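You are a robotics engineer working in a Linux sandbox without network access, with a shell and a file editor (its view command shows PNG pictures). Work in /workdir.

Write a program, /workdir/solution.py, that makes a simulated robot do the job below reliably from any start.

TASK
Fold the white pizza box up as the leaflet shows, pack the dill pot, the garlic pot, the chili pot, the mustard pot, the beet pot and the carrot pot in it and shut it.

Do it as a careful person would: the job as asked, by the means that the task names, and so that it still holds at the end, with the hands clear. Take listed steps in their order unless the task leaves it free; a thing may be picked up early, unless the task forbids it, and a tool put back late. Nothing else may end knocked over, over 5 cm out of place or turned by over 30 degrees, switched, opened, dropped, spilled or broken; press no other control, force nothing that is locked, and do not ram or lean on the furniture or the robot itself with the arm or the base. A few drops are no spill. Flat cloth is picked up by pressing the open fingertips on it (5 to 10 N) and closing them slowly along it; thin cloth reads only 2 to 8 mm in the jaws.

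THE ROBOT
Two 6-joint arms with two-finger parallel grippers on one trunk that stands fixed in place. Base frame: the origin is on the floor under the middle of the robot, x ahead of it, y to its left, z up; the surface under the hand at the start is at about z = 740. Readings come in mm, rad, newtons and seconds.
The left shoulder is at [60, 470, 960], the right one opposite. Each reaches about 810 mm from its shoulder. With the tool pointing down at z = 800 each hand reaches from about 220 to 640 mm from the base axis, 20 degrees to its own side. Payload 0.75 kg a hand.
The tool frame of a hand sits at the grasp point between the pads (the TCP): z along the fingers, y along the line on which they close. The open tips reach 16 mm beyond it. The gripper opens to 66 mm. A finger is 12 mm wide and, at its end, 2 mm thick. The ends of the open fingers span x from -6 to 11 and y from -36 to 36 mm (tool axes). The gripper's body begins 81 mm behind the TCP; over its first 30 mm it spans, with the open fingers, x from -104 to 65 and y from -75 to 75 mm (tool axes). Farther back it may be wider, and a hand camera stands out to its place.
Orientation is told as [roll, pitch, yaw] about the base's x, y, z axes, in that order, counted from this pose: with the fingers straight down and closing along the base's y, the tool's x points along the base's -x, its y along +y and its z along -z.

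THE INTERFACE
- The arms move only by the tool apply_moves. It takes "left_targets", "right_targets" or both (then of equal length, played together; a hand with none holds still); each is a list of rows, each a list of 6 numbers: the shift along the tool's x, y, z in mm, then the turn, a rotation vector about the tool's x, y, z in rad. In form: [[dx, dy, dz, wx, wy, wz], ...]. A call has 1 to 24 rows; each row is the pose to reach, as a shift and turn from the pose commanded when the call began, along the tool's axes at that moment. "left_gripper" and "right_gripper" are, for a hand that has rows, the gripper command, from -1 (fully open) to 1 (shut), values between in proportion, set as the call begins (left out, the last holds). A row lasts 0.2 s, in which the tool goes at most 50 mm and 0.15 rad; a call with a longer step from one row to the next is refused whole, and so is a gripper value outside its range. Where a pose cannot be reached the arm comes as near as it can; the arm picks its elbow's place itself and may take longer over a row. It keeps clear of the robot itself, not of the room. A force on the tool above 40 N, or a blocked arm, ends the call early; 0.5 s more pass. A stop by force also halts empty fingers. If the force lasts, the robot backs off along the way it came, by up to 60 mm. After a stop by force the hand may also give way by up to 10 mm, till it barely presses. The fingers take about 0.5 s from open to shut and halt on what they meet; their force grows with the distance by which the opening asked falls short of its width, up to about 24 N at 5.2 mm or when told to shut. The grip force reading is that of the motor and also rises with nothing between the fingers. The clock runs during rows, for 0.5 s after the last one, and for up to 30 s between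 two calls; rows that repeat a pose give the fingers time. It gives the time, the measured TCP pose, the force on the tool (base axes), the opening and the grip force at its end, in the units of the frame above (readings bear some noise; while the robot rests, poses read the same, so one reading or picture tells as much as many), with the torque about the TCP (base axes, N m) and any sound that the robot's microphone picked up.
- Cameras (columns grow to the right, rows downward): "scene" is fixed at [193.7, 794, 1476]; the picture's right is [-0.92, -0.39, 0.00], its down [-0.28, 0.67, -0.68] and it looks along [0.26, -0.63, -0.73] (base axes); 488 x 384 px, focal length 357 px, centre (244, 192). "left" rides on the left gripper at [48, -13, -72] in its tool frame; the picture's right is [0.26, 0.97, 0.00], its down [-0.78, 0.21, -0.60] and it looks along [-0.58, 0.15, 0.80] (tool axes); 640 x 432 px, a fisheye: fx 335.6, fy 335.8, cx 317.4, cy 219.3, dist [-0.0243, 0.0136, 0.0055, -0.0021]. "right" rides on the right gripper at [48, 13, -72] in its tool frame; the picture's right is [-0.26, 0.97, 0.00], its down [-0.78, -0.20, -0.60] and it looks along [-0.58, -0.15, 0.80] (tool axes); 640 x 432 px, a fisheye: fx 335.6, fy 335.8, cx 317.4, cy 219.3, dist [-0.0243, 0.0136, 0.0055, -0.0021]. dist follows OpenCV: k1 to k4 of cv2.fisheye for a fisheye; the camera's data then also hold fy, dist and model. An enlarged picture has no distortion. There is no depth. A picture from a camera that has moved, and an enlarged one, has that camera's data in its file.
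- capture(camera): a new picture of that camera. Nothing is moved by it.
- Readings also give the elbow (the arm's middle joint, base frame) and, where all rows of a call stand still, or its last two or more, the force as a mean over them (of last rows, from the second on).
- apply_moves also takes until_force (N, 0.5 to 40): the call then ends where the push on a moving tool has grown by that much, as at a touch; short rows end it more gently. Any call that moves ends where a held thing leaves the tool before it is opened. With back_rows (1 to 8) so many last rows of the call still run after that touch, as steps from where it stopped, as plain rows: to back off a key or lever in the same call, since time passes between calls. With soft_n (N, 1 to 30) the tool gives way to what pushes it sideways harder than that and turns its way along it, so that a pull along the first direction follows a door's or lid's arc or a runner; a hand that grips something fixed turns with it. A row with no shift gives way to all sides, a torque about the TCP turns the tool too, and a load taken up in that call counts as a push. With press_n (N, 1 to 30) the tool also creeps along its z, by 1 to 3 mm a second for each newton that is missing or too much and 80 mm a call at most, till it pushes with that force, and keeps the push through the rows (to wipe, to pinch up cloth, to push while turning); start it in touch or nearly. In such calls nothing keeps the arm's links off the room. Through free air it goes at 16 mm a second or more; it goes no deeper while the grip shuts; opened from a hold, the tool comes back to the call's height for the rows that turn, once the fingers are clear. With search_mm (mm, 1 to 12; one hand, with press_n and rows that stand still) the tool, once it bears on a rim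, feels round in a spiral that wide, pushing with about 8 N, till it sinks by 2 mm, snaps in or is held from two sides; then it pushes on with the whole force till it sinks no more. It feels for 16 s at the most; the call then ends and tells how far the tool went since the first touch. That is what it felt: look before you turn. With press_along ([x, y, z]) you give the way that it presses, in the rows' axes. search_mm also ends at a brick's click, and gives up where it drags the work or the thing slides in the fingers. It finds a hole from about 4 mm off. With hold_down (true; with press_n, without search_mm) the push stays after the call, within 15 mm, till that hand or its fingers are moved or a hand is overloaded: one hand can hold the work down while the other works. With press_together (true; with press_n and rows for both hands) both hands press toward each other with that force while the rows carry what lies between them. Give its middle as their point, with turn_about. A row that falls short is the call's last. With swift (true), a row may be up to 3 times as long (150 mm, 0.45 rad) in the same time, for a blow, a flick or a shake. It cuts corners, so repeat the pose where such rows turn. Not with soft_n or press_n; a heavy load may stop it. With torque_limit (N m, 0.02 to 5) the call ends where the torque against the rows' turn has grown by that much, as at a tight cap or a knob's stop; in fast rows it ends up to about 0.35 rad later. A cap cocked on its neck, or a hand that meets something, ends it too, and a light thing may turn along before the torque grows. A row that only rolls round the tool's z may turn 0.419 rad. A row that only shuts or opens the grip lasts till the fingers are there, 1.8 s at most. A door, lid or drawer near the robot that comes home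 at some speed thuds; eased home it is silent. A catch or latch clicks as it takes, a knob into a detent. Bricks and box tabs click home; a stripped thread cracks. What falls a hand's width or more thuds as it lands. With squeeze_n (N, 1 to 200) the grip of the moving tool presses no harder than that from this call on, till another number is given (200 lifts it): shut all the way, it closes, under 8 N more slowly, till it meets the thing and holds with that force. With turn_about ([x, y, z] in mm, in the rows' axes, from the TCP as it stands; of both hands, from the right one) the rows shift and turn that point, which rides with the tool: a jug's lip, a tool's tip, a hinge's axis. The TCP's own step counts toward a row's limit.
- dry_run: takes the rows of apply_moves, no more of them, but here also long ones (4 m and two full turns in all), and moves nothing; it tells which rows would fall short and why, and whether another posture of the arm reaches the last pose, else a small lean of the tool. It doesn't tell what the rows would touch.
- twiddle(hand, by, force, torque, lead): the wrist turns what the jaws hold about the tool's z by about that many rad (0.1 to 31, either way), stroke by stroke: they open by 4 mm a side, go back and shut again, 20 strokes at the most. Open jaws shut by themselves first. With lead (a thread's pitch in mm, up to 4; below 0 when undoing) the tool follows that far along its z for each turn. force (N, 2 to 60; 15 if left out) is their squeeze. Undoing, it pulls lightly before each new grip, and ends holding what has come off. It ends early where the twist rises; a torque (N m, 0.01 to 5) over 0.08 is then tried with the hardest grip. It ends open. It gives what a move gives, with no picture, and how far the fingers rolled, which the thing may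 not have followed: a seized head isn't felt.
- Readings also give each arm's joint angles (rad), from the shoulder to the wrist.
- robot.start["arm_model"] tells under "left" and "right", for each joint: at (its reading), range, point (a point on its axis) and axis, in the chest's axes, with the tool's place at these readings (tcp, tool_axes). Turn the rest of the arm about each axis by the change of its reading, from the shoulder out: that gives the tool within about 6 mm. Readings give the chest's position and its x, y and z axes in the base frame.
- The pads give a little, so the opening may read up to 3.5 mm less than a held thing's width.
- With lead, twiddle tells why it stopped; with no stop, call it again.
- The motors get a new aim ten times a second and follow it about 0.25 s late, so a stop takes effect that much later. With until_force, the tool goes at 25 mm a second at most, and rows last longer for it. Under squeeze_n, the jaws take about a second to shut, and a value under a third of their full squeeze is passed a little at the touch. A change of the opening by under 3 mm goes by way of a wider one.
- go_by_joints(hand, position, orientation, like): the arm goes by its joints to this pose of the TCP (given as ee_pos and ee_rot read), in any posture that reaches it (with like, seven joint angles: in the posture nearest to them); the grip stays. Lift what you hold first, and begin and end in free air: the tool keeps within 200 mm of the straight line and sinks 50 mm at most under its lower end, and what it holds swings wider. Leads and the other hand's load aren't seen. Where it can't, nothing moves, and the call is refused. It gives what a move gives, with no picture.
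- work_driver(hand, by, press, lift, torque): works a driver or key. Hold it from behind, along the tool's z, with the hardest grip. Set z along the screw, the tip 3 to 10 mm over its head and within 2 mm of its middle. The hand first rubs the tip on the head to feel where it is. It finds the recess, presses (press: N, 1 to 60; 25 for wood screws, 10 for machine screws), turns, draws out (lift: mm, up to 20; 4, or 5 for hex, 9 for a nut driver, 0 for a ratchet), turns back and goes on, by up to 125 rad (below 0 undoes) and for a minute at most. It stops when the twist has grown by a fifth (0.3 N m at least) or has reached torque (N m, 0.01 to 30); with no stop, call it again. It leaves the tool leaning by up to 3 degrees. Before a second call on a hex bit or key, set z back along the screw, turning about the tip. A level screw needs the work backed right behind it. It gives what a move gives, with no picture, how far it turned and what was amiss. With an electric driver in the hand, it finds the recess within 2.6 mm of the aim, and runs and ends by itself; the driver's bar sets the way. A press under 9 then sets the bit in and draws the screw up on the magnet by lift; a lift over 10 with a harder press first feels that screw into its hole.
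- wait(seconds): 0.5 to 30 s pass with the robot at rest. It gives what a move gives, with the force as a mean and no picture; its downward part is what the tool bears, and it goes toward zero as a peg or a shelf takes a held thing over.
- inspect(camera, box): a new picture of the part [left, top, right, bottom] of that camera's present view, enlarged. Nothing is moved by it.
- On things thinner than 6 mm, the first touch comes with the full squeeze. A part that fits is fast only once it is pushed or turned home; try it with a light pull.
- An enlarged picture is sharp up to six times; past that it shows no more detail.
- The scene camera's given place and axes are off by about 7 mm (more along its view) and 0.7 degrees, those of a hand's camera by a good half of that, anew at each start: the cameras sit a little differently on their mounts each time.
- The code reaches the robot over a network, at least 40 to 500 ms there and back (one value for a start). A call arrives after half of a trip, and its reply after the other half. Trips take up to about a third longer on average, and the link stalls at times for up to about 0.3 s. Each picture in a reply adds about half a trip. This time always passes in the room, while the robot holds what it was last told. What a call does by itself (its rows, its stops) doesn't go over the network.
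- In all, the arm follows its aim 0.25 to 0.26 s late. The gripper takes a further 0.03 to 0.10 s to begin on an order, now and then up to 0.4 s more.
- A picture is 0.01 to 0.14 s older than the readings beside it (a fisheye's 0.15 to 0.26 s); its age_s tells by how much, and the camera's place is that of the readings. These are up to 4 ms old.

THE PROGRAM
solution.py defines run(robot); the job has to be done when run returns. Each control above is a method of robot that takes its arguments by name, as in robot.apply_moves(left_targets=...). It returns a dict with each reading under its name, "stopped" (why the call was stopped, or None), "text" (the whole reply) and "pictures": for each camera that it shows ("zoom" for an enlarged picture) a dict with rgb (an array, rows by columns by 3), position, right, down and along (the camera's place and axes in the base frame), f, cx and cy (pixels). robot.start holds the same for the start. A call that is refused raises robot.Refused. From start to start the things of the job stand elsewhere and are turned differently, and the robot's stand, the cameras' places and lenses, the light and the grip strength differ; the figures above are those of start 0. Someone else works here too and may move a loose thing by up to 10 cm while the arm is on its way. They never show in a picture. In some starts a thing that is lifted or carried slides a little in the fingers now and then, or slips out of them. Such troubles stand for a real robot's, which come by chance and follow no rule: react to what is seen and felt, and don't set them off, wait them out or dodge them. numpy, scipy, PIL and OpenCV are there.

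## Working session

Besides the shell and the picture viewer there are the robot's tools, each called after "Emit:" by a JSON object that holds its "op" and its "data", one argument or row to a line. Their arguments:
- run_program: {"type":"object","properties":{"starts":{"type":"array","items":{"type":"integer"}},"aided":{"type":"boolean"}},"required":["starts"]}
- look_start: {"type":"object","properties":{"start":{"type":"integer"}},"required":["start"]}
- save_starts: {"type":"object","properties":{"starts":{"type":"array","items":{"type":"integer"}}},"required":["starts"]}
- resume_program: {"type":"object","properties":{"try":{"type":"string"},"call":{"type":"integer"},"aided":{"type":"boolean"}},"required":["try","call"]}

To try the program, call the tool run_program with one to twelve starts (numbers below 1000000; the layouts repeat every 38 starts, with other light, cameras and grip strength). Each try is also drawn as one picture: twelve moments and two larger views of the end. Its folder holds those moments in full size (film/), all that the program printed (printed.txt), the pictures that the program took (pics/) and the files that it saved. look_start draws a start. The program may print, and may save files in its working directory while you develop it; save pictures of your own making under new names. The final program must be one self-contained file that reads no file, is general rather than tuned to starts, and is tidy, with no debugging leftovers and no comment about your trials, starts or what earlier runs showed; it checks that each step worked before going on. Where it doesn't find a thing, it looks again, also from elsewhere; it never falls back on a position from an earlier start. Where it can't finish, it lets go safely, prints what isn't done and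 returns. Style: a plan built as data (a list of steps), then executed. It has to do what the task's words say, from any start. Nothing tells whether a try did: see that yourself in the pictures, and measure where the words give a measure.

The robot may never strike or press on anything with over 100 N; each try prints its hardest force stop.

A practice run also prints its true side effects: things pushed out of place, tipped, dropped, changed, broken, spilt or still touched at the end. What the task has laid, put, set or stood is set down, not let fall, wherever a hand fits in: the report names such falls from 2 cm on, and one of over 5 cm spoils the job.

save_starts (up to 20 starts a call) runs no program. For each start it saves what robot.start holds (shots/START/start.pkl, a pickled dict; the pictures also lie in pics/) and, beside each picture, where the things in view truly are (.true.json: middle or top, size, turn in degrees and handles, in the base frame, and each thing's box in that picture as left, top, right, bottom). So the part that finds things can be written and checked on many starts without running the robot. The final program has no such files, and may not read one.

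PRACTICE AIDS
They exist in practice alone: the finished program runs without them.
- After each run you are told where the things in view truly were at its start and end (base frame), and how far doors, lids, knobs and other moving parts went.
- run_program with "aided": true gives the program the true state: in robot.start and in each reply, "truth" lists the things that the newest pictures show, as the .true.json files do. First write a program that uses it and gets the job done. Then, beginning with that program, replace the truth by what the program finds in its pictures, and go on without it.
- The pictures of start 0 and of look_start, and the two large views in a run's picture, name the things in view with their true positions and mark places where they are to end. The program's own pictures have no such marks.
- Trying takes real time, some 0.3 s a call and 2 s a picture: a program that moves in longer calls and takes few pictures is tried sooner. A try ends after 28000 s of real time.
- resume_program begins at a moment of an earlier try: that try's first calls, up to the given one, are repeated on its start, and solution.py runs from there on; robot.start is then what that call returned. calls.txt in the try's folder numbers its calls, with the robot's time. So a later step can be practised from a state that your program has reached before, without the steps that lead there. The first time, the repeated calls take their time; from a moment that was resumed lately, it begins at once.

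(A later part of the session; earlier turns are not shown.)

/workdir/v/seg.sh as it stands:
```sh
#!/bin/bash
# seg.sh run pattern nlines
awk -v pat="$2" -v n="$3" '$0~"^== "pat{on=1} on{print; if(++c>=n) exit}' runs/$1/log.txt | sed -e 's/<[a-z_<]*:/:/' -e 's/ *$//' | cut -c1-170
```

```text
truly, parts that move: white pizza box left side turns from 90 (shut) to 0 (open) degrees: 0 at the start, 0 to 140.7 on the way, 89.6 at the end; white pizza box left front ear turns from 90 (shut) to 0 (open) degrees: -0 at the start, -12.9 to 130.8 on the way, 89.6 at the end; white pizza box front wall turns from 90 (shut) to 0 (open) degrees: -0 at the start, -0.3 to 90.9 on the way, 89.4 at the end; white pizza box wall top turns from 90 (shut) to 0 (open) degrees: -0 at the start, -1.2 to 90.8 on the way, 87.4 at the end; white pizza box left back ear turns from 90 (shut) to 0 (open) degrees: 0 at the start, -12.8 to 149.5 on the way, 89.4 at the end; white pizza box back wall turns from 90 (shut) to 0 (open) degrees: -0 at the start, -0.6 to 87.5 on the way, 87.5 at the end; white pizza box inner wall turns from 90 (shut) to 0 (open) degrees: 0 at the start, -0.1 to 143.1 on the way, 91.7 at the end; white pizza box right side turns from 90 (shut) to 0 (open) degrees: 0 at the start, 0 to 141 on the way, 89.6 at the end
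The box is folded, packed and shut.

start 79: the program ran to its end; ended at 3110 s after 1781 calls; force stops 3, the hardest at 40 N; side effects: none; picture: runs/062_start79/film.png
truly, at the start (base frame, mm): white pizza box middle [389.0, 238.0, 741.0], turned -17.0 degrees; dill pot middle [342.0, -158.0, 752.0], turned 105.0 degrees; white pizza box inside top [389.0, 239.0, 743.0], turned -17.0 degrees; garlic pot middle [525.0, -147.0, 752.0], turned 70.0 degrees; chili pot middle [346.0, -62.0, 752.0], turned -174.0 degrees; mustard pot middle [291.0, 14.0, 752.0], turned 156.0 degrees; beet pot middle [491.0, -23.0, 752.0], turned 28.0 degrees; carrot pot middle [493.0, -231.0, 752.0], turned -162.0 degrees; white pizza box front wall middle [355.0, 127.0, 741.0], turned to -0.0 degrees (shut 90.0, open 0.0); white pizza box wall top middle [347.0, 101.0, 741.0], turned to -0.0 degrees (shut 90.0, open 0.0); white pizza box right front ear middle [461.0, 93.0, 741.0], turned to -0.0 degrees (shut 90.0, open 0.0); white pizza box inner wall middle [340.0, 75.0, 741.0], turned to 0.0 degrees (shut 90.0, open 0.0); white pizza box right side middle [495.0, 206.0, 741.0], turned to 0.0 degrees (shut 90.0, open 0.0); white pizza box left front ear middle [249.0, 157.0, 741.0], turned to -0.0 degrees (shut 90.0, open 0.0); white pizza box left side middle [283.0, 270.0, 741.0], turned to 0.0 degrees (shut 90.0, open 0.0); white pizza box back wall middle [422.0, 348.0, 741.0], turned to -0.0 degrees (shut 90.0, open 0.0)
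truly, at the end (base frame, mm): white pizza box inside top [409.0, 205.0, 743.0], turned -8.0 degrees; wiper cage middle [340.0, -290.0, 768.0], turned -70.0 degrees; cone sieve middle [330.0, -415.0, 769.0], turned -90.0 degrees; white pizza box lid middle [410.0, 211.0, 786.0], turned to 94.7 degrees (shut 90.0, open 0.0); white pizza box left lid wing middle [329.0, 219.0, 767.0], turned to 91.8 degrees (shut 90.0, open 0.0); white pizza box left side middle [323.0, 215.0, 766.0], turned to 91.3 degrees (shut 90.0, open 0.0); white pizza box back wall middle [421.0, 295.0, 766.0], turned to 87.5 degrees (shut 90.0, open 0.0); white pizza box wall top middle [397.0, 116.0, 789.0], turned to 93.3 degrees (shut 90.0, open 0.0); spouted bowl middle [498.0, -373.0, 773.0], turned -88.0 degrees; white pizza box inner wall middle [397.0, 120.0, 765.0], turned to 85.8 degrees (shut 90.0, open 0.0); white pizza box right side middle [494.0, 192.0, 766.0], turned to 91.5 degrees (shut 90.0, open 0.0); orange seal ring middle [300.0, -513.0, 744.0], turned -90.0 degrees; white pizza box front wall middle [396.0, 113.0, 766.0], turned to 89.4 degrees (shut 90.0, open 0.0); strainer stand middle [460.0, -575.0, 793.0], turned -90.0 degrees; pizza box leaflet middle [709.0, 223.0, 873.0], turned -84.0 degrees; flat lid middle [392.0, 672.0, 764.0], turned -90.0 degrees
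truly, parts that move: white pizza box front wall turns from 90 (shut) to 0 (open) degrees: -0 at the start, -2.7 to 90.6 on the way, 89.4 at the end; white pizza box wall top turns from 90 (shut) to 0 (open) degrees: -0 at the start, -0.4 to 94 on the way, 93.3 at the end; white pizza box right front ear turns from 90 (shut) to 0 (open) degrees: -0 at the start, -9 to 136.1 on the way, 89.6 at the end; white pizza box inner wall turns from 90 (shut) to 0 (open) degrees: 0 at the start, -0.2 to 134 on the way, 85.8 at the end; white pizza box right side turns from 90 (shut) to 0 (open) degrees: 0 at the start, 0 to 138.9 on the way, 91.5 at the end; white pizza box left front ear turns from 90 (shut) to 0 (open) degrees: -0 at the start, -20.6 to 128.9 on the way, 89.6 at the end; white pizza box left side turns from 90 (shut) to 0 (open) degrees: 0 at the start, 0 to 143.5 on the way, 91.3 at the end; white pizza box back wall turns from 90 (shut) to 0 (open) degrees: -0 at the start, -0.6 to 87.5 on the way, 87.5 at the end
Trouble (pack the six pots): the carrot pot is not in the fingers
Trouble (shut the lid): the lid flap stands on the front wall
The box is folded, packed and shut.

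start 80: the program ran to its end; ended at 3068 s after 1588 calls; force stops 0; side effects: none; picture: runs/062_start80/film.png
truly, at the start (base frame, mm): white pizza box middle [418.0, 157.0, 741.0], turned 16.0 degrees; dill pot middle [409.0, -115.0, 752.0], turned -77.0 degrees; white pizza box inside top [417.0, 159.0, 743.0], turned 16.0 degrees; garlic pot middle [504.0, -96.0, 752.0], turned -161.0 degrees; chili pot middle [320.0, -152.0, 752.0], turned -91.0 degrees; mustard pot middle [612.0, -154.0, 752.0], turned 38.0 degrees; beet pot middle [408.0, -214.0, 752.0], turned 72.0 degrees; carrot pot middle [632.0, -269.0, 752.0], turned -69.0 degrees; wiper cage middle [390.0, -340.0, 768.0], turned -70.0 degrees; cone sieve middle [380.0, -465.0, 769.0], turned -90.0 degrees; white pizza box left side middle [311.0, 127.0, 741.0], turned to 0.0 degrees (shut 90.0, open 0.0); white pizza box left front ear middle [343.0, 14.0, 741.0], turned to -0.0 degrees (shut 90.0, open 0.0); spouted bowl middle [549.0, -410.0, 773.0], turned -90.0 degrees; white pizza box left back ear middle [280.0, 238.0, 741.0], turned to 0.0 degrees (shut 90.0, open 0.0); white pizza box front wall middle [449.0, 46.0, 741.0], turned to -0.0 degrees (shut 90.0, open 0.0); white pizza box wall top middle [457.0, 19.0, 741.0], turned to -0.0 degrees (shut 90.0, open 0.0)
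truly, at the end (base frame, mm): white pizza box middle [407.0, 205.0, 741.0], turned -5.0 degrees; white pizza box inside top [407.0, 207.0, 743.0], turned -5.0 degrees; white pizza box left back ear middle [356.0, 299.0, 766.0], turned to 89.4 degrees (shut 90.0, open 0.0); wiper cage middle [390.0, -340.0, 768.0], turned -70.0 degrees; white pizza box back wall middle [416.0, 297.0, 766.0], turned to 87.5 degrees (shut 90.0, open 0.0); white pizza box lid middle [408.0, 212.0, 786.0], turned to 94.7 degrees (shut 90.0, open 0.0); white pizza box left lid wing middle [327.0, 217.0, 767.0], turned to 91.8 degrees (shut 90.0, open 0.0); white pizza box left side middle [321.0, 213.0, 766.0], turned to 89.8 degrees (shut 90.0, open 0.0); cone sieve middle [380.0, -465.0, 769.0], turned -90.0 degrees; white pizza box wall top middle [399.0, 117.0, 790.0], turned to 88.6 degrees (shut 90.0, open 0.0); white pizza box right side middle [494.0, 197.0, 766.0], turned to 89.6 degrees (shut 90.0, open 0.0); white pizza box inner wall middle [399.0, 121.0, 766.0], turned to 90.5 degrees (shut 90.0, open 0.0); white pizza box front wall middle [399.0, 114.0, 766.0], turned to 89.4 degrees (shut 90.0, open 0.0); spouted bowl middle [549.0, -410.0, 773.0], turned -90.0 degrees; orange seal ring middle [350.0, -563.0, 744.0], turned -90.0 degrees; flat lid middle [358.0, 633.0, 764.0], turned -91.0 degrees
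truly, parts that move: white pizza box left side turns from 90 (shut) to 0 (open) degrees: 0 at the start, 0 to 140.8 on the way, 89.8 at the end; white pizza box left front ear turns from 90 (shut) to 0 (open) degrees: -0 at the start, -13.1 to 132.1 on the way, 89.7 at the end; white pizza box left back ear turns from 90 (shut) to 0 (open) degrees: 0 at the start, -13 to 148.9 on the way, 89.4 at the end; white pizza box front wall turns from 90 (shut) to 0 (open) degrees: -0 at the start, -1.7 to 90.8 on the way, 89.4 at the end; white pizza box wall top turns from 90 (shut) to 0 (open) degrees: -0 at the start, -0.2 to 91.3 on the way, 88.6 at the end; white pizza box back wall turns from 90 (shut) to 0 (open) degrees: -0 at the start, -0.5 to 87.5 on the way, 87.5 at the end; white pizza box lid turns from 90 (shut) to 0 (open) degrees: 0 at the start, -1.4 to 94.7 on the way, 94.7 at the end; white pizza box left lid wing turns from 90 (shut) to 0 (open) degrees: 0 at the start, 0 to 154.6 on the way, 91.8 at the end
The box is folded, packed and shut.

start 81: the program ran to its end; ended at 3127 s after 1664 calls; force stops 2, the hardest at 40 N; side effects: none; picture: runs/062_start81/film.png
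truly, at the start (base frame, mm): white pizza box middle [485.0, 162.0, 741.0], turned 7.0 degrees; dill pot middle [519.0, -187.0, 752.0], turned 151.0 degrees; white pizza box inside top [485.0, 164.0, 743.0], turned 7.0 degrees; garlic pot middle [293.0, 108.0, 752.0], turned 29.0 degrees; chili pot middle [360.0, -79.0, 752.0], turned -64.0 degrees; mustard pot middle [409.0, -172.0, 752.0], turned -113.0 degrees; beet pot middle [290.0, -53.0, 752.0], turned -90.0 degrees; carrot pot middle [568.0, -81.0, 752.0], turned 109.0 degrees; white pizza box left side middle [375.0, 149.0, 741.0], turned to 0.0 degrees (shut 90.0, open 0.0); white pizza box left front ear middle [389.0, 33.0, 741.0], turned to -0.0 degrees (shut 90.0, open 0.0); wiper cage middle [340.0, -290.0, 768.0], turned -70.0 degrees; white pizza box left back ear middle [362.0, 264.0, 741.0], turned to 0.0 degrees (shut 90.0, open 0.0); white pizza box front wall middle [498.0, 47.0, 741.0], turned to -0.0 degrees (shut 90.0, open 0.0); white pizza box wall top middle [501.0, 20.0, 741.0], turned to -0.0 degrees (shut 90.0, open 0.0); white pizza box back wall middle [472.0, 277.0, 741.0], turned to -0.0 degrees (shut 90.0, open 0.0); white pizza box inner wall middle [504.0, -7.0, 741.0], turned to 0.0 degrees (shut 90.0, open 0.0)
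truly, at the end (base frame, mm): white pizza box middle [410.0, 208.0, 741.0], turned -5.0 degrees; white pizza box inside top [410.0, 209.0, 743.0], turned -5.0 degrees; wiper cage middle [340.0, -290.0, 768.0], turned -70.0 degrees; white pizza box left back ear middle [358.0, 301.0, 766.0], turned to 89.4 degrees (shut 90.0, open 0.0); white pizza box back wall middle [418.0, 300.0, 766.0], turned to 87.5 degrees (shut 90.0, open 0.0); white pizza box lid middle [411.0, 215.0, 786.0], turned to 94.7 degrees (shut 90.0, open 0.0); cone sieve middle [330.0, -415.0, 769.0], turned -90.0 degrees; white pizza box left lid wing middle [329.0, 219.0, 767.0], turned to 91.8 degrees (shut 90.0, open 0.0); white pizza box left side middle [324.0, 215.0, 766.0], turned to 89.6 degrees (shut 90.0, open 0.0); spouted bowl middle [499.0, -360.0, 773.0], turned -90.0 degrees; white pizza box wall top middle [403.0, 119.0, 790.0], turned to 88.3 degrees (shut 90.0, open 0.0); white pizza box right side middle [496.0, 200.0, 766.0], turned to 89.6 degrees (shut 90.0, open 0.0); white pizza box inner wall middle [403.0, 123.0, 766.0], turned to 90.9 degrees (shut 90.0, open 0.0); white pizza box front wall middle [402.0, 116.0, 766.0], turned to 89.4 degrees (shut 90.0, open 0.0); orange seal ring middle [300.0, -513.0, 744.0], turned -90.0 degrees; strainer stand middle [460.0, -575.0, 793.0], turned -90.0 degrees
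truly, parts that move: white pizza box left side turns from 90 (shut) to 0 (open) degrees: 0 at the start, 0 to 141.5 on the way, 89.6 at the end; white pizza box left front ear turns from 90 (shut) to 0 (open) degrees: -0 at the start, -14.5 to 131.6 on the way, 89.6 at the end; white pizza box left back ear turns from 90 (shut) to 0 (open) degrees: 0 at the start, -14.5 to 150.3 on the way, 89.4 at the end; white pizza box front wall turns from 90 (shut) to 0 (open) degrees: -0 at the start, -0.7 to 90.6 on the way, 89.4 at the end; white pizza box wall top turns from 90 (shut) to 0 (open) degrees: -0 at the start, -0.7 to 91.3 on the way, 88.3 at the end; white pizza box back wall turns from 90 (shut) to 0 (open) degrees: -0 at the start, -0.5 to 87.5 on the way, 87.5 at the end; white pizza box inner wall turns from 90 (shut) to 0 (open) degrees: 0 at the start, -0.3 to 138.9 on the way, 90.9 at the end; white pizza box right side turns from 90 (shut) to 0 (open) degrees: 0 at the start, 0 to 137 on the way, 89.6 at the end
The box is folded, packed and shut.

start 82: the program ran to its end; ended at 3123 s after 1670 calls; force stops 2, the hardest at 40 N; side effects: none; picture: runs/062_start82/film.png
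truly, at the start (base frame, mm): white pizza box middle [400.0, 230.0, 741.0], turned 30.0 degrees; dill pot middle [326.0, -113.0, 752.0], turned -95.0 degrees; white pizza box inside top [399.0, 232.0, 743.0], turned 30.0 degrees; garlic pot middle [366.0, -3.0, 752.0], turned -114.0 degrees; chili pot middle [421.0, -131.0, 752.0], turned -146.0 degrees; mustard pot middle [527.0, 6.0, 752.0], turned -108.0 degrees; beet pot middle [543.0, -201.0, 752.0], turned -130.0 degrees; carrot pot middle [437.0, -33.0, 752.0], turned 167.0 degrees; wiper cage middle [340.0, -290.0, 768.0], turned -70.0 degrees; white pizza box left side middle [304.0, 174.0, 741.0], turned to 0.0 degrees (shut 90.0, open 0.0); white pizza box left front ear middle [364.0, 73.0, 741.0], turned to -0.0 degrees (shut 90.0, open 0.0); white pizza box front wall middle [459.0, 131.0, 741.0], turned to -0.0 degrees (shut 90.0, open 0.0); white pizza box left back ear middle [246.0, 274.0, 741.0], turned to 0.0 degrees (shut 90.0, open 0.0); white pizza box wall top middle [472.0, 107.0, 741.0], turned to -0.0 degrees (shut 90.0, open 0.0); white pizza box inner wall middle [486.0, 84.0, 741.0], turned to 0.0 degrees (shut 90.0, open 0.0); white pizza box back wall middle [341.0, 330.0, 741.0], turned to -0.0 degrees (shut 90.0, open 0.0)
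truly, at the end (base frame, mm): white pizza box inside top [429.0, 211.0, 743.0], turned -2.0 degrees; wiper cage middle [340.0, -290.0, 768.0], turned -70.0 degrees; white pizza box back wall middle [433.0, 302.0, 766.0], turned to 87.5 degrees (shut 90.0, open 0.0); white pizza box lid middle [429.0, 217.0, 786.0], turned to 94.7 degrees (shut 90.0, open 0.0); cone sieve middle [330.0, -415.0, 769.0], turned -90.0 degrees; white pizza box left lid wing middle [347.0, 218.0, 767.0], turned to 90.9 degrees (shut 90.0, open 0.0); white pizza box left side middle [342.0, 213.0, 766.0], turned to 89.6 degrees (shut 90.0, open 0.0); spouted bowl middle [499.0, -360.0, 773.0], turned -90.0 degrees; white pizza box wall top middle [425.0, 121.0, 790.0], turned to 86.4 degrees (shut 90.0, open 0.0); white pizza box right side middle [515.0, 206.0, 766.0], turned to 89.6 degrees (shut 90.0, open 0.0); white pizza box inner wall middle [425.0, 125.0, 766.0], turned to 92.8 degrees (shut 90.0, open 0.0); white pizza box front wall middle [425.0, 118.0, 766.0], turned to 89.4 degrees (shut 90.0, open 0.0); orange seal ring middle [300.0, -513.0, 744.0], turned -90.0 degrees; strainer stand middle [460.0, -575.0, 793.0], turned -90.0 degrees; pizza box leaflet middle [732.0, 259.0, 873.0], turned -86.0 degrees; flat lid middle [392.0, 674.0, 764.0], turned -89.0 degrees
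truly, parts that move: white pizza box left side turns from 90 (shut) to 0 (open) degrees: 0 at the start, 0 to 141 on the way, 89.6 at the end; white pizza box left front ear turns from 90 (shut) to 0 (open) degrees: -0 at the start, -13.4 to 131.7 on the way, 89.7 at the end; white pizza box front wall turns from 90 (shut) to 0 (open) degrees: -0 at the start, -1.3 to 91.3 on the way, 89.4 at the end; white pizza box left back ear turns from 90 (shut) to 0 (open) degrees: 0 at the start, -13.4 to 150.1 on the way, 89.4 at the end; white pizza box wall top turns from 90 (shut) to 0 (open) degrees: -0 at the start, -0.7 to 89.5 on the way, 86.4 at the end; white pizza box inner wall turns from 90 (shut) to 0 (open) degrees: 0 at the start, -0.5 to 139.8 on the way, 92.8 at the end; white pizza box back wall turns from 90 (shut) to 0 (open) degrees: -0 at the start, -0.6 to 87.5 on the way, 87.5 at the end; white pizza box lid turns from 90 (shut) to 0 (open) degrees: -0 at the start, -1.3 to 94.7 on the way, 94.7 at the end
Trouble (shut the lid): the right hand has missed the box
The box is folded, packed and shut.

start 83: the program ran to its end; ended at 3212 s after 1788 calls; force stops 4, the hardest at 44 N; side effects: none; picture: runs/062_start83/film.png
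truly, at the start (base frame, mm): white pizza box middle [500.0, 340.0, 741.0], turned 33.0 degrees; dill pot middle [377.0, 94.0, 752.0], turned 72.0 degrees; white pizza box inside top [499.0, 341.0, 743.0], turned 33.0 degrees; garlic pot middle [524.0, -47.0, 752.0], turned -146.0 degrees; chili pot middle [401.0, -68.0, 752.0], turned 128.0 degrees; mustard pot middle [647.0, -106.0, 752.0], turned 47.0 degrees; beet pot middle [625.0, 79.0, 752.0], turned 31.0 degrees; carrot pot middle [479.0, 25.0, 752.0], turned -14.0 degrees; wiper cage middle [440.0, -190.0, 768.0], turned -70.0 degrees; white pizza box left side middle [407.0, 279.0, 741.0], turned to 0.0 degrees (shut 90.0, open 0.0); white pizza box left front ear middle [471.0, 181.0, 741.0], turned to -0.0 degrees (shut 90.0, open 0.0); white pizza box left back ear middle [345.0, 376.0, 741.0], turned to 0.0 degrees (shut 90.0, open 0.0); cone sieve middle [430.0, -315.0, 769.0], turned -90.0 degrees; white pizza box front wall middle [563.0, 242.0, 741.0], turned to -0.0 degrees (shut 90.0, open 0.0); white pizza box back wall middle [437.0, 437.0, 741.0], turned to -0.0 degrees (shut 90.0, open 0.0); white pizza box wall top middle [578.0, 219.0, 741.0], turned to -0.0 degrees (shut 90.0, open 0.0)
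truly, at the end (base frame, mm): white pizza box middle [412.0, 199.0, 741.0], turned -5.0 degrees; white pizza box inside top [412.0, 201.0, 743.0], turned -5.0 degrees; white pizza box left back ear middle [361.0, 293.0, 766.0], turned to 89.6 degrees (shut 90.0, open 0.0); white pizza box back wall middle [420.0, 291.0, 766.0], turned to 87.5 degrees (shut 90.0, open 0.0); white pizza box lid middle [412.0, 206.0, 786.0], turned to 94.6 degrees (shut 90.0, open 0.0); white pizza box left lid wing middle [331.0, 211.0, 767.0], turned to 91.6 degrees (shut 90.0, open 0.0); cone sieve middle [430.0, -315.0, 769.0], turned -90.0 degrees; white pizza box left side middle [325.0, 207.0, 766.0], turned to 89.6 degrees (shut 90.0, open 0.0); orange seal ring middle [400.0, -413.0, 744.0], turned -90.0 degrees; wiper cage middle [441.0, -191.0, 768.0], turned -70.0 degrees; white pizza box wall top middle [403.0, 111.0, 790.0], turned to 84.3 degrees (shut 90.0, open 0.0); white pizza box right side middle [498.0, 191.0, 766.0], turned to 89.6 degrees (shut 90.0, open 0.0); white pizza box inner wall middle [404.0, 115.0, 767.0], turned to 94.8 degrees (shut 90.0, open 0.0); white pizza box front wall middle [403.0, 108.0, 766.0], turned to 89.4 degrees (shut 90.0, open 0.0); spouted bowl middle [598.0, -262.0, 773.0], turned -91.0 degrees; strainer stand middle [560.0, -475.0, 793.0], turned -90.0 degrees
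truly, parts that move: white pizza box left side turns from 90 (shut) to 0 (open) degrees: 0 at the start, 0 to 143.8 on the way, 89.6 at the end; white pizza box left front ear turns from 90 (shut) to 0 (open) degrees: -0 at the start, -21.7 to 132.9 on the way, 89.9 at the end; white pizza box left back ear turns from 90 (shut) to 0 (open) degrees: 0 at the start, -21.6 to 151.4 on the way, 89.6 at the end; white pizza box front wall turns from 90 (shut) to 0 (open) degrees: -0 at the start, -0.3 to 90.6 on the way, 89.4 at the end; white pizza box back wall turns from 90 (shut) to 0 (open) degrees: -0 at the start, -0.7 to 87.5 on the way, 87.5 at the end; white pizza box wall top turns from 90 (shut) to 0 (open) degrees: -0 at the start, -0.4 to 87.5 on the way, 84.3 at the end; white pizza box left lid wing turns from 90 (shut) to 0 (open) degrees: 0 at the start, 0 to 154.2 on the way, 91.6 at the end; white pizza box lid turns from 90 (shut) to 0 (open) degrees: -0 at the start, -1.5 to 94.6 on the way, 94.6 at the end
Trouble (pack the six pots): the chili pot is not in the fingers
The box is folded, packed and shut.

start 84: the program ran to its end; ended at 3445 s after 1717 calls; force stops 2, the hardest at 43 N; side effects: none; picture: runs/062_start84/film.png
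truly, at the start (base frame, mm): white pizza box middle [442.0, 126.0, 741.0], turned -26.0 degrees; dill pot middle [597.0, -184.0, 752.0], turned -34.0 degrees; white pizza box inside top [443.0, 127.0, 743.0], turned -26.0 degrees; garlic pot middle [388.0, -195.0, 752.0], turned -112.0 degrees; chili pot middle [413.0, -98.0, 752.0], turned -32.0 degrees; mustard pot middle [512.0, -87.0, 752.0], turned -128.0 degrees; beet pot middle [314.0, -84.0, 752.0], turned 85.0 degrees; carrot pot middle [503.0, -185.0, 752.0], turned -97.0 degrees; wiper cage middle [390.0, -340.0, 768.0], turned -70.0 degrees; white pizza box left front ear middle [292.0, 68.0, 741.0], turned to -0.0 degrees (shut 90.0, open 0.0); white pizza box front wall middle [392.0, 21.0, 741.0], turned to -0.0 degrees (shut 90.0, open 0.0); white pizza box wall top middle [380.0, -3.0, 741.0], turned to -0.0 degrees (shut 90.0, open 0.0); white pizza box inner wall middle [368.0, -28.0, 741.0], turned to 0.0 degrees (shut 90.0, open 0.0); white pizza box left side middle [343.0, 174.0, 741.0], turned to 0.0 degrees (shut 90.0, open 0.0); cone sieve middle [380.0, -465.0, 769.0], turned -90.0 degrees; spouted bowl middle [549.0, -410.0, 773.0], turned -90.0 degrees
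truly, at the end (base frame, mm): white pizza box middle [414.0, 203.0, 741.0], turned -7.0 degrees; white pizza box inside top [414.0, 205.0, 743.0], turned -7.0 degrees; white pizza box left back ear middle [365.0, 298.0, 766.0], turned to 89.4 degrees (shut 90.0, open 0.0); wiper cage middle [390.0, -340.0, 768.0], turned -70.0 degrees; white pizza box lid middle [415.0, 211.0, 786.0], turned to 94.7 degrees (shut 90.0, open 0.0); white pizza box back wall middle [425.0, 296.0, 766.0], turned to 87.5 degrees (shut 90.0, open 0.0); white pizza box left lid wing middle [334.0, 217.0, 767.0], turned to 91.4 degrees (shut 90.0, open 0.0); white pizza box left side middle [328.0, 213.0, 766.0], turned to 89.6 degrees (shut 90.0, open 0.0); cone sieve middle [380.0, -465.0, 769.0], turned -90.0 degrees; white pizza box wall top middle [404.0, 116.0, 790.0], turned to 87.0 degrees (shut 90.0, open 0.0); white pizza box right side middle [500.0, 194.0, 766.0], turned to 89.6 degrees (shut 90.0, open 0.0); white pizza box inner wall middle [404.0, 119.0, 766.0], turned to 92.1 degrees (shut 90.0, open 0.0); white pizza box front wall middle [404.0, 112.0, 766.0], turned to 89.4 degrees (shut 90.0, open 0.0); spouted bowl middle [549.0, -410.0, 773.0], turned -90.0 degrees; orange seal ring middle [350.0, -563.0, 744.0], turned -90.0 degrees; strainer stand middle [510.0, -625.0, 793.0], turned -90.0 degrees
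truly, parts that move: white pizza box left front ear turns from 90 (shut) to 0 (open) degrees: -0 at the start, -18 to 135.1 on the way, 89.6 at the end; white pizza box front wall turns from 90 (shut) to 0 (open) degrees: -0 at the start, -0.3 to 98 on the way, 89.4 at the end; white pizza box wall top turns from 90 (shut) to 0 (open) degrees: -0 at the start, -0.5 to 89.7 on the way, 87 at the end; white pizza box inner wall turns from 90 (shut) to 0 (open) degrees: 0 at the start, -0.2 to 143.4 on the way, 92.1 at the end; white pizza box left side turns from 90 (shut) to 0 (open) degrees: 0 at the start, 0 to 142.5 on the way, 89.6 at the end; white pizza box back wall turns from 90 (shut) to 0 (open) degrees: -0 at the start, -0.5 to 87.5 on the way, 87.5 at the end; white pizza box left back ear turns from 90 (shut) to 0 (open) degrees: 0 at the start, -17.9 to 151.2 on the way, 89.4 at the end; white pizza box right side turns from 90 (shut) to 0 (open) degrees: 0 at the start, 0 to 136.5 on the way, 89.6 at the end
Trouble (pack the six pots): the dill pot slipped out
The box is folded, packed and shut.

start 85: the program ran to its end; ended at 2486 s after 1477 calls; force stops 0; side effects: none; picture: runs/062_start85/film.png
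truly, at the start (base frame, mm): white pizza box middle [453.0, 257.0, 741.0], turned 24.0 degrees; dill pot middle [578.0, -103.0, 752.0], turned -162.0 degrees; white pizza box inside top [452.0, 259.0, 743.0], turned 24.0 degrees; garlic pot middle [274.0, -113.0, 752.0], turned 128.0 degrees; chili pot middle [575.0, -27.0, 752.0], turned 118.0 degrees; mustard pot middle [305.0, 35.0, 752.0], turned -59.0 degrees; beet pot middle [456.0, -42.0, 752.0], turned -48.0 degrees; carrot pot middle [476.0, -160.0, 752.0], turned 92.0 degrees; wiper cage middle [340.0, -240.0, 768.0], turned -70.0 degrees; white pizza box left side middle [351.0, 213.0, 741.0], turned to 0.0 degrees (shut 90.0, open 0.0); white pizza box left front ear middle [398.0, 105.0, 741.0], turned to -0.0 degrees (shut 90.0, open 0.0); white pizza box left back ear middle [305.0, 318.0, 741.0], turned to 0.0 degrees (shut 90.0, open 0.0); white pizza box front wall middle [499.0, 151.0, 741.0], turned to -0.0 degrees (shut 90.0, open 0.0); white pizza box wall top middle [510.0, 126.0, 741.0], turned to -0.0 degrees (shut 90.0, open 0.0); cone sieve middle [330.0, -365.0, 769.0], turned -90.0 degrees; white pizza box inner wall middle [521.0, 101.0, 741.0], turned to 0.0 degrees (shut 90.0, open 0.0)
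truly, at the end (base frame, mm): white pizza box middle [399.0, 136.0, 741.0], turned -7.0 degrees; dill pot middle [578.0, -103.0, 752.0], turned -162.0 degrees; white pizza box inside top [399.0, 138.0, 743.0], turned -7.0 degrees; garlic pot middle [274.0, -113.0, 752.0], turned 128.0 degrees; chili pot middle [575.0, -27.0, 752.0], turned 118.0 degrees; mustard pot middle [317.0, -39.0, 752.0], turned -64.0 degrees; beet pot middle [456.0, -42.0, 752.0], turned -48.0 degrees; carrot pot middle [476.0, -160.0, 752.0], turned 92.0 degrees; white pizza box lid flap middle [425.0, 338.0, 937.0], turned to 73.8 degrees (shut 90.0, open 0.0); white pizza box left lid wing middle [339.0, 302.0, 861.0], turned to 93.4 degrees (shut 90.0, open 0.0); white pizza box lid middle [421.0, 306.0, 848.0], turned to 15.5 degrees (shut 90.0, open 0.0); white pizza box right lid wing middle [500.0, 282.0, 861.0], turned to 89.6 degrees (shut 90.0, open 0.0); cone sieve middle [330.0, -365.0, 769.0], turned -90.0 degrees; wiper cage middle [340.0, -240.0, 768.0], turned -70.0 degrees; white pizza box left back ear middle [351.0, 232.0, 766.0], turned to 89.2 degrees (shut 90.0, open 0.0); white pizza box back wall middle [413.0, 244.0, 758.0], turned to 43.2 degrees (shut 90.0, open 0.0)
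truly, parts that move: white pizza box left side turns from 90 (shut) to 0 (open) degrees: 0 at the start, 0 to 141.8 on the way, 89.2 at the end; white pizza box left front ear turns from 90 (shut) to 0 (open) degrees: -0 at the start, -15.5 to 128.9 on the way, 89.6 at the end; white pizza box left back ear turns from 90 (shut) to 0 (open) degrees: 0 at the start, -15.3 to 149.2 on the way, 89.2 at the end; white pizza box front wall turns from 90 (shut) to 0 (open) degrees: -0 at the start, -0.3 to 94.1 on the way, 89.4 at the end; white pizza box wall top turns from 90 (shut) to 0 (open) degrees: -0 at the start, -0.8 to 91.2 on the way, 88.8 at the end; white pizza box inner wall turns from 90 (shut) to 0 (open) degrees: 0 at the start, -0.1 to 143 on the way, 90.3 at the end; white pizza box back wall turns from 90 (shut) to 0 (open) degrees: -0 at the start, -0.7 to 43.2 on the way, 43.2 at the end; white pizza box left lid wing turns from 90 (shut) to 0 (open) degrees: 0 at the start, 0 to 156.3 on the way, 93.4 at the end
Trouble (fold up the back wall and the lid): the box cannot be made out
Trouble (fold up the back wall and the lid): the box cannot be made out
Trouble (fold up the back wall and the lid): the box cannot be made out
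Not done: fold up the back wall and the lid; pack the six pots; shut the lid

start 86: the program ran to its end; ended at 2787 s after 1667 calls; force stops 1, the hardest at 40 N; side effects: none; picture: runs/062_start86/film.png
truly, at the start (base frame, mm): white pizza box middle [359.0, 170.0, 741.0], turned -20.0 degrees; dill pot middle [459.0, -260.0, 752.0], turned 154.0 degrees; white pizza box inside top [359.0, 172.0, 743.0], turned -20.0 degrees; garlic pot middle [485.0, -184.0, 752.0], turned 53.0 degrees; chili pot middle [598.0, -263.0, 752.0], turned 88.0 degrees; mustard pot middle [444.0, -101.0, 752.0], turned -92.0 degrees; beet pot middle [318.0, -115.0, 752.0], turned -152.0 degrees; carrot pot middle [386.0, -203.0, 752.0], turned 23.0 degrees; white pizza box front wall middle [319.0, 61.0, 741.0], turned to -0.0 degrees (shut 90.0, open 0.0); white pizza box wall top middle [310.0, 36.0, 741.0], turned to -0.0 degrees (shut 90.0, open 0.0); white pizza box inner wall middle [300.0, 10.0, 741.0], turned to 0.0 degrees (shut 90.0, open 0.0); wiper cage middle [340.0, -390.0, 768.0], turned -70.0 degrees; white pizza box left front ear middle [214.0, 98.0, 741.0], turned to -0.0 degrees (shut 90.0, open 0.0); white pizza box right front ear middle [422.0, 22.0, 741.0], turned to -0.0 degrees (shut 90.0, open 0.0); white pizza box left side middle [255.0, 208.0, 741.0], turned to 0.0 degrees (shut 90.0, open 0.0); white pizza box right side middle [463.0, 132.0, 741.0], turned to 0.0 degrees (shut 90.0, open 0.0)
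truly, at the end (base frame, mm): white pizza box middle [403.0, 221.0, 741.0], turned -4.0 degrees; white pizza box inside top [403.0, 222.0, 743.0], turned -4.0 degrees; white pizza box left back ear middle [349.0, 313.0, 766.0], turned to 89.4 degrees (shut 90.0, open 0.0); wiper cage middle [340.0, -390.0, 768.0], turned -70.0 degrees; white pizza box lid middle [403.0, 228.0, 786.0], turned to 94.7 degrees (shut 90.0, open 0.0); white pizza box back wall middle [409.0, 313.0, 766.0], turned to 87.5 degrees (shut 90.0, open 0.0); white pizza box left lid wing middle [322.0, 231.0, 767.0], turned to 91.4 degrees (shut 90.0, open 0.0); white pizza box left side middle [316.0, 227.0, 766.0], turned to 89.6 degrees (shut 90.0, open 0.0); white pizza box wall top middle [396.0, 132.0, 789.0], turned to 91.6 degrees (shut 90.0, open 0.0); cone sieve middle [330.0, -515.0, 769.0], turned -90.0 degrees; white pizza box right side middle [489.0, 214.0, 766.0], turned to 89.6 degrees (shut 90.0, open 0.0); white pizza box inner wall middle [397.0, 136.0, 766.0], turned to 87.6 degrees (shut 90.0, open 0.0); white pizza box front wall middle [396.0, 129.0, 766.0], turned to 89.4 degrees (shut 90.0, open 0.0); spouted bowl middle [499.0, -460.0, 773.0], turned -90.0 degrees; flat lid middle [310.0, 587.0, 764.0], turned -88.0 degrees; flat lid middle [394.0, 590.0, 764.0], turned -88.0 degrees
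truly, parts that move: white pizza box front wall turns from 90 (shut) to 0 (open) degrees: -0 at the start, -0.3 to 93.3 on the way, 89.4 at the end; white pizza box wall top turns from 90 (shut) to 0 (open) degrees: -0 at the start, -0.6 to 94.7 on the way, 91.6 at the end; white pizza box inner wall turns from 90 (shut) to 0 (open) degrees: 0 at the start, -0.1 to 142.8 on the way, 87.6 at the end; white pizza box left front ear turns from 90 (shut) to 0 (open) degrees: -0 at the start, -17.6 to 136.8 on the way, 89.6 at the end; white pizza box right front ear turns from 90 (shut) to 0 (open) degrees: -0 at the start, -4.6 to 136.8 on the way, 89.6 at the end; white pizza box left side turns from 90 (shut) to 0 (open) degrees: 0 at the start, 0 to 142.4 on the way, 89.6 at the end; white pizza box right side turns from 90 (shut) to 0 (open) degrees: 0 at the start, 0 to 136.7 on the way, 89.6 at the end; white pizza box back wall turns from 90 (shut) to 0 (open) degrees: -0 at the start, -0.5 to 87.5 on the way, 87.5 at the end
Trouble (pack the six pots): the mustard pot is not in the fingers
Trouble (shut the lid): the lid does not go down
The box is folded, packed and shut.

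start 87: the program ran to its end; ended at 2967 s after 1678 calls; force stops 2, the hardest at 40 N; side effects: none; picture: runs/062_start87/film.png
truly, at the start (base frame, mm): white pizza box middle [379.0, 112.0, 741.0], turned -3.0 degrees; dill pot middle [406.0, -206.0, 752.0], turned -114.0 degrees; white pizza box inside top [379.0, 114.0, 743.0], turned -3.0 degrees; garlic pot middle [335.0, -279.0, 752.0], turned -87.0 degrees; chili pot middle [409.0, -115.0, 752.0], turned -159.0 degrees; mustard pot middle [610.0, -90.0, 752.0], turned 152.0 degrees; beet pot middle [566.0, -219.0, 752.0], turned 67.0 degrees; carrot pot middle [335.0, -207.0, 752.0], turned 177.0 degrees; wiper cage middle [340.0, -390.0, 768.0], turned -70.0 degrees; spouted bowl middle [499.0, -460.0, 773.0], turned -90.0 degrees; cone sieve middle [330.0, -515.0, 769.0], turned -90.0 degrees; white pizza box left side middle [269.0, 117.0, 741.0], turned to 0.0 degrees (shut 90.0, open 0.0); white pizza box left front ear middle [264.0, 0.0, 741.0], turned to -0.0 degrees (shut 90.0, open 0.0); white pizza box front wall middle [374.0, -4.0, 741.0], turned to -0.0 degrees (shut 90.0, open 0.0); white pizza box wall top middle [373.0, -31.0, 741.0], turned to -0.0 degrees (shut 90.0, open 0.0); white pizza box left back ear middle [274.0, 232.0, 741.0], turned to 0.0 degrees (shut 90.0, open 0.0)
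truly, at the end (base frame, mm): white pizza box middle [404.0, 205.0, 741.0], turned -6.0 degrees; white pizza box inside top [404.0, 207.0, 743.0], turned -6.0 degrees; white pizza box left back ear middle [353.0, 299.0, 766.0], turned to 89.4 degrees (shut 90.0, open 0.0); wiper cage middle [340.0, -390.0, 768.0], turned -70.0 degrees; white pizza box lid middle [404.0, 212.0, 786.0], turned to 94.7 degrees (shut 90.0, open 0.0); white pizza box back wall middle [412.0, 297.0, 766.0], turned to 87.5 degrees (shut 90.0, open 0.0); white pizza box left lid wing middle [323.0, 217.0, 767.0], turned to 90.7 degrees (shut 90.0, open 0.0); white pizza box left side middle [317.0, 213.0, 766.0], turned to 89.6 degrees (shut 90.0, open 0.0); white pizza box wall top middle [395.0, 117.0, 790.0], turned to 90.4 degrees (shut 90.0, open 0.0); cone sieve middle [330.0, -515.0, 769.0], turned -90.0 degrees; white pizza box right side middle [490.0, 197.0, 766.0], turned to 89.6 degrees (shut 90.0, open 0.0); white pizza box inner wall middle [395.0, 121.0, 766.0], turned to 88.8 degrees (shut 90.0, open 0.0); white pizza box front wall middle [395.0, 113.0, 766.0], turned to 89.4 degrees (shut 90.0, open 0.0); spouted bowl middle [499.0, -460.0, 773.0], turned -90.0 degrees; flat lid middle [394.0, 589.0, 764.0], turned -88.0 degrees; screw band middle [480.0, 568.0, 747.0], turned -90.0 degrees
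truly, parts that move: white pizza box left side turns from 90 (shut) to 0 (open) degrees: 0 at the start, 0 to 140.2 on the way, 89.6 at the end; white pizza box left front ear turns from 90 (shut) to 0 (open) degrees: -0 at the start, -11.8 to 136.3 on the way, 89.6 at the end; white pizza box front wall turns from 90 (shut) to 0 (open) degrees: -0 at the start, -1.7 to 90.6 on the way, 89.4 at the end; white pizza box wall top turns from 90 (shut) to 0 (open) degrees: -0 at the start, -1.6 to 93 on the way, 90.4 at the end; white pizza box left back ear turns from 90 (shut) to 0 (open) degrees: 0 at the start, -11.7 to 149.3 on the way, 89.4 at the end; white pizza box back wall turns from 90 (shut) to 0 (open) degrees: -0 at the start, -0.5 to 87.5 on the way, 87.5 at the end; white pizza box left lid wing turns from 90 (shut) to 0 (open) degrees: 0 at the start, 0 to 153.1 on the way, 90.7 at the end; white pizza box lid turns from 90 (shut) to 0 (open) degrees: 0 at the start, -1.6 to 94.7 on the way, 94.7 at the end
Trouble (pack the six pots): the carrot pot is not in the fingers
The box is folded, packed and shut.
```

```bash
cd /workdir; cat src/6_pots.py; v/seg.sh 062_start77 "pack the" 400 | grep -nE "POTS|>>|!!" | cut -c1-220
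```

```text
# -------------------------------------------------------------------------------------------------------------- pots

PLACES_IN_BOX = [(x, y) for y in (37, -33) for x in (52, 0, -52)]


def in_box(box, p):
    return box.angle['front wall'] > 80 and abs(box.local(p)[:2]).max() < 75


def see_pots(bot, pic):
    seen = find_pots(pic, bot.box)
    bot.pots.update(seen)
    return seen


def survey_pots(bot):
    """Look over the table in front of the box until all six pots are found."""
    bot.left.park()
    bot.pots = {name: p for name, p in bot.pots.items() if in_box(bot.box, p)}
    views = []
    for k, (x, y, heading) in enumerate(((400, -50, 40), (350, -300, 110), (450, -150, -20), (350, -150, 100),
                                         (300, 0, 40), (560, -230, 0), (300, -200, 0))):
        if k > 2 and len(bot.pots) == len(POTS):
            break
        views.append(bot.view(bot.right, vec(x, y, TABLE), heading, 360))
        see_pots(bot, views[-1])
    if len(bot.pots) < len(POTS):
        bot.right.park()
        for at, heading in product(((0, 0), (150, -100), (0, 250)), (0, -90)):
            if len(bot.pots) < len(POTS):
                bot.left.rise(250)
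                see_pots(bot, bot.view(bot.left, bot.box.at(*at), heading, 380))
        bot.left.park()
    if len(bot.pots) < len(POTS):
        raise Trouble('not found: the ' + ', the '.join(name for name in POTS if name not in bot.pots))
    known = np.r_[list(bot.pots.values()), bot.box.balls(PANELS)[:, :3]]
    spots, bot.things = bare_spots(views, known), find_things(views, known)
    bot.bare_spots = spots[spots[:, 0] > min(370, *(p[0] for p in bot.pots.values()))]  # well clear of the table's edge


def obstacles(bot, name):
    """What the fingers must keep clear of when they hold this pot, as circles (x, y, radius)."""
    box = bot.box
    out = [(*p[:2], POT_RADIUS) for other, p in bot.pots.items() if other != name]
    if box.angle['front wall'] > 80:
        for u, m in product(np.linspace(-88, 88, 17), (1, -1)):
            out += [(*box.at(m * 87, u)[:2], 9), (*box.at(u, m * 88)[:2], 9)]
    return np.array(out)


def best_grasp(bot, name, side, at, tilt, spin, headings=None):
    """The best pose for holding this pot at `at`, or None. After a failed try the hand may come nearer to things."""
    if headings is None:
        ahead = bearing(at - SHOULDER[side])
        headings = ahead + (np.arange(-180, 180, 15) if tilt == 0 else np.arange(-60, 61, 15))
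    circles, options = obstacles(bot, name), [(-.2 - bot.retries, None)]
    for heading in headings:
        R = tool(heading, tilt, spin)
        p = at + 10 * UP - R @ TIP
        free = min(room(side, p, R), room(side, p + 62 * UP, R) + .3)
        if free > .3:
            fingers = at - 15 * np.tan(np.radians(tilt)) * level(heading) + np.outer((30, -30), R[:, 1])
            clear = (norm(fingers[:, None, :2] - circles[:, :2]) - circles[:, 2]).min() - 8
            if clear > 1:
                crowded = max(0, 24 - gap(bot.things, balls(side, p, R, 60)))
                merit = min(free, 1) + min(clear, 16) / 8 - abs(inverse(side, p, R)[5]) / 6 - crowded / 6
                options.append((merit, (p, R)))
    return max(options, key=lambda option: option[0])[1]


def plan_carry(bot, name, goals, arms, tilts=(0, 10, 20, 28, 36, 44), headings=None):
    """An arm, its tilt and spin, and the first of the goals to which it can take the pot; or None."""
    for tilt, arm in product(tilts, arms):
        for spin in (0, 180)[:1 + (tilt > 0)]:
            if best_grasp(bot, name, arm.side, bot.pots[name], tilt, spin):
                for goal in goals:
                    put = best_grasp(bot, name, arm.side, goal, tilt, spin, headings)
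                    if put:
                        return arm, tilt, spin, goal, put
    return None


def carry(bot, name, arm, tilt, spin, goal, put):
    """Pick a pot up and set it down at the goal."""
    (bot.left if arm is bot.right else bot.right).park()
    for _ in range(4):
        expected = bot.pots[name]
        take = best_grasp(bot, name, arm.side, expected, tilt, spin)
        if take is None:
            raise Trouble(f'the {name} has moved out of reach')
        p, R = take
        arm.rise(80)
        arm.swing(p + 80 * UP, R, width=60, squeeze_n=200)
        if name not in see_pots(bot, arm.picture()):
            del bot.pots[name]
            raise Trouble(f'the {name} is no longer there')
        if norm(bot.pots[name] - expected) < 14:
            break
    else:
        raise Trouble(f'the {name} does not stay put')
    p = p + bot.pots[name] - expected
    arm.to((p + 32 * UP, R), step=20, within=2.5, tries=2)
    arm.to((p, R), step=12, within=4, tries=2)
    arm.jaws(0, 5)
    if not 35 < arm.opening() < 46:
        raise Trouble(f'the {name} is not in the fingers')
    higher = (arm.pose()[0] - p) * UP
    p, put = p + higher, (put[0] + higher, put[1])
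    lift = (62 if in_box(bot.box, goal) or in_box(bot.box, expected) else 44) * UP
    try:
        arm.to((p + lift, R), step=15, within=5, tries=2)
        if arm.opening() > 35:
            arm.swing(put[0] + lift, put[1])
        if arm.opening() < 35:
            raise Trouble(f'the {name} slipped out')
    except Trouble:
        del bot.pots[name]
        if arm.opening() > 35:
            arm.swing(p + lift, R)
            arm.go((p, R), step=8)
        raise
    arm.to((put[0] + 8 * UP, put[1]), step=12, within=2, tries=2)
    arm.go((put[0] - UP, put[1]), step=3)
    arm.jaws(54)
    arm.rise(85)
    bot.pots[name] = goal


def free_spots(bot, name, card, distance):
    """Bare spots on the table, away from the other pots and at this distance from the card; less after a failed try."""
    spots, closer = bot.bare_spots + (bot.box.centre[2] - TABLE) * UP, min(3 * bot.retries, 9)
    others = np.array([p for other, p in bot.pots.items() if other != name])
    return spots[(distance_to(card, spots) > distance - closer) & (distance_to(others, spots) > 62 - closer)]


def clear_way(bot):
    """Move the pots that stand where the blank is going to be folded."""
    box = bot.box
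    goal, yaw = work_pose(bot)
    bot.clear_from = max(bot.clear_from, goal[1])
    poses = [Box(box.centre + u * (goal - box.centre), box.yaw + u * (yaw - box.yaw)) for u in np.linspace(0, 1, 8)]
    poses += [Box(goal + (drift, -14, 0), yaw) for drift in (-14, 0)]
    swept = np.concatenate([pose.balls(PANELS) for pose in poses])

    def nearer_than(distance):
        return [name for name, p in bot.pots.items() if distance_to(swept, p[None])[0] < POT_RADIUS + distance]

    survey_pots(bot)
    for _ in range(2 * len(POTS)):
        for name in sorted(nearer_than(21), key=lambda n: bot.pots[n][1]):
            spots = free_spots(bot, name, swept, POT_RADIUS + 32)
            plan = plan_carry(bot, name, sorted(spots, key=lambda p: norm(p - SHOULDER['left'])), (bot.right, bot.left))
            if plan:
                carry(bot, name, *plan)
                break
        else:
            break
    bot.right.park()
    return not nearer_than(8 - 4 * bot.retries)


def pack_one(bot):
    """Put one more pot into the box, or else bring one to where the left hand reaches it."""
    box = bot.box
    todo = [name for name, p in bot.pots.items() if not in_box(box, p)]
    todo.sort(key=lambda name: norm(bot.pots[name] - SHOULDER['left']))
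    packed = [p for p in bot.pots.values() if in_box(box, p)]
    places = [box.at(x, y, 3) for x, y in PLACES_IN_BOX + list(product(range(-58, 59, 6), range(-36, 41, 6)))]
    places = [p for p in places if all(norm(p - other) > 2 * POT_RADIUS + 4 for other in packed)]
    for name in todo:
        plan = plan_carry(bot, name, places[:12], (bot.left,), (0, 10), box.yaw + vec(0, 180))
        if plan:
            carry(bot, name, *plan)
            see_pots(bot, bot.look(height=260))
            return
    for name in todo:
        spots = free_spots(bot, name, box.bent(COVER, (0, 0)).balls(PANELS), 63)
        spots = spots[norm((spots - SHOULDER['left'])[:, :2]) < 578]
        plan = plan_carry(bot, name, sorted(spots, key=lambda p: norm(p - SHOULDER['right'])), (bot.right, bot.left))
        if plan:
            carry(bot, name, *plan)
            return
    raise Trouble('no pot can be brought to the box')


def pack_pots(bot):
    settle_box(bot, 300, 165)
    survey_pots(bot)
    for _ in range(3 * len(POTS)):
        if all(in_box(bot.box, p) for p in bot.pots.values()):
            break
        pack_one(bot)
    bot.right.park()
    seen = set()
    for heading in (0, 90, -90):
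        if len(seen) < len(POTS):
            shown = see_pots(bot, bot.look(heading=heading, height=260))
            seen |= {name for name, p in shown.items() if in_box(bot.box, p)}
    return len(seen) == len(POTS)

17:1403 POTS dill[ 380. -170.]e0 chil[ 504. -216.]e1 beet[ 533. -145.]e1 carr[ 569. -301.]e2 must[ 599. -214.]e1
21:1407 POTS garl[ 345. -246.]e0 dill[ 381. -171.]e1 chil[ 504. -218.]e1 beet[ 533. -146.]e1 carr[ 569. -302.]e1 must[ 599. -216.]e1
24:1410 POTS garl[ 345. -245.]e1 dill[ 381. -170.]e0 chil[ 504. -217.]e1 beet[ 533. -145.]e1 carr[ 570. -302.]e1 must[ 600. -215.]e1
27:1413 POTS dill[ 380. -171.]e1
45:1431 POTS dill[362. -10.]e0
64:1449 POTS dill[458. 195.]e0
68:1453 POTS garl[ 345. -246.]e0
88:1473 POTS garl[365.  -7.]e1
106:1490 POTS garl[403. 202.]e1 dill[458. 195.]e1
111:1495 POTS chil[ 505. -216.]e0 beet[ 533. -145.]e1 carr[ 570. -301.]e2 must[ 599. -215.]e1
134:1518 POTS beet[361. -11.]e1
151:1534 POTS beet[349. 207.]e0 garl[401. 201.]e1 dill[457. 195.]e1
156:1539 POTS chil[ 504. -217.]e1 carr[ 569. -301.]e2 must[ 599. -215.]e1
176:1559 POTS chil[360.  -8.]e1
181:>> Trouble (pack the six pots): the chili pot is not in the fingers
194:1576 POTS chil[297.   6.]e1 garl[349. 206.]e53 carr[ 569. -301.]e2 must[ 599. -214.]e1
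198:1580 POTS chil[298.   4.]e2 carr[ 569. -302.]e1 must[ 600. -215.]e0
201:1583 POTS carr[ 569. -302.]e1 must[ 600. -215.]e1
207:1589 POTS chil[297.   6.]e0
215:1597 to: l 413 194 36 w 38/32 F -2 1 4 !! stopped in row 1 (left hand): the force on the tool passed its limit at 40 N ;
224:1605 POTS beet[351. 208.]e1
230:1611 POTS must[ 600. -215.]e1
252:1633 POTS must[318. -31.]e1
273:1653 POTS beet[351. 208.]e1
278:1658 POTS carr[ 570. -302.]e0
299:1679 POTS carr[317. -39.]e1
316:1695 POTS beet[351. 207.]e1 carr[401. 127.]e0
320:1698 POTS beet[351. 207.]e1 carr[400. 127.]e0 must[450. 125.]e1
324:1701 POTS beet[351. 208.]e1 carr[400. 128.]e0 dill[458. 195.]e1
329:1705 POTS beet[350. 207.]e0 carr[400. 127.]e0 must[449. 125.]e1 dill[458. 195.]e1
330:>> Not yet done: pack the six pots
341:1716 POTS beet[350. 206.]e1
345:1720 POTS
348:1723 POTS
354:1728 POTS beet[351. 208.]e1 carr[401. 127.]e0 must[450. 125.]e1
358:1731 POTS beet[351. 208.]e1 carr[400. 128.]e1 dill[458. 195.]e1
363:1735 POTS beet[351. 207.]e0 carr[400. 127.]e0 must[450. 125.]e1 dill[458. 195.]e1
364:>> Not yet done: pack the six pots
375:1746 POTS beet[350. 206.]e1
379:1750 POTS
382:1753 POTS
388:1758 POTS beet[351. 208.]e1 carr[401. 127.]e0 must[450. 125.]e1
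392:1761 POTS beet[351. 208.]e1 carr[400. 127.]e0 dill[458. 195.]e1
397:1765 POTS beet[350. 208.]e0 carr[400. 127.]e1 must[449. 125.]e1 dill[458. 195.]e1
398:>> Not yet done: pack the six pots
```

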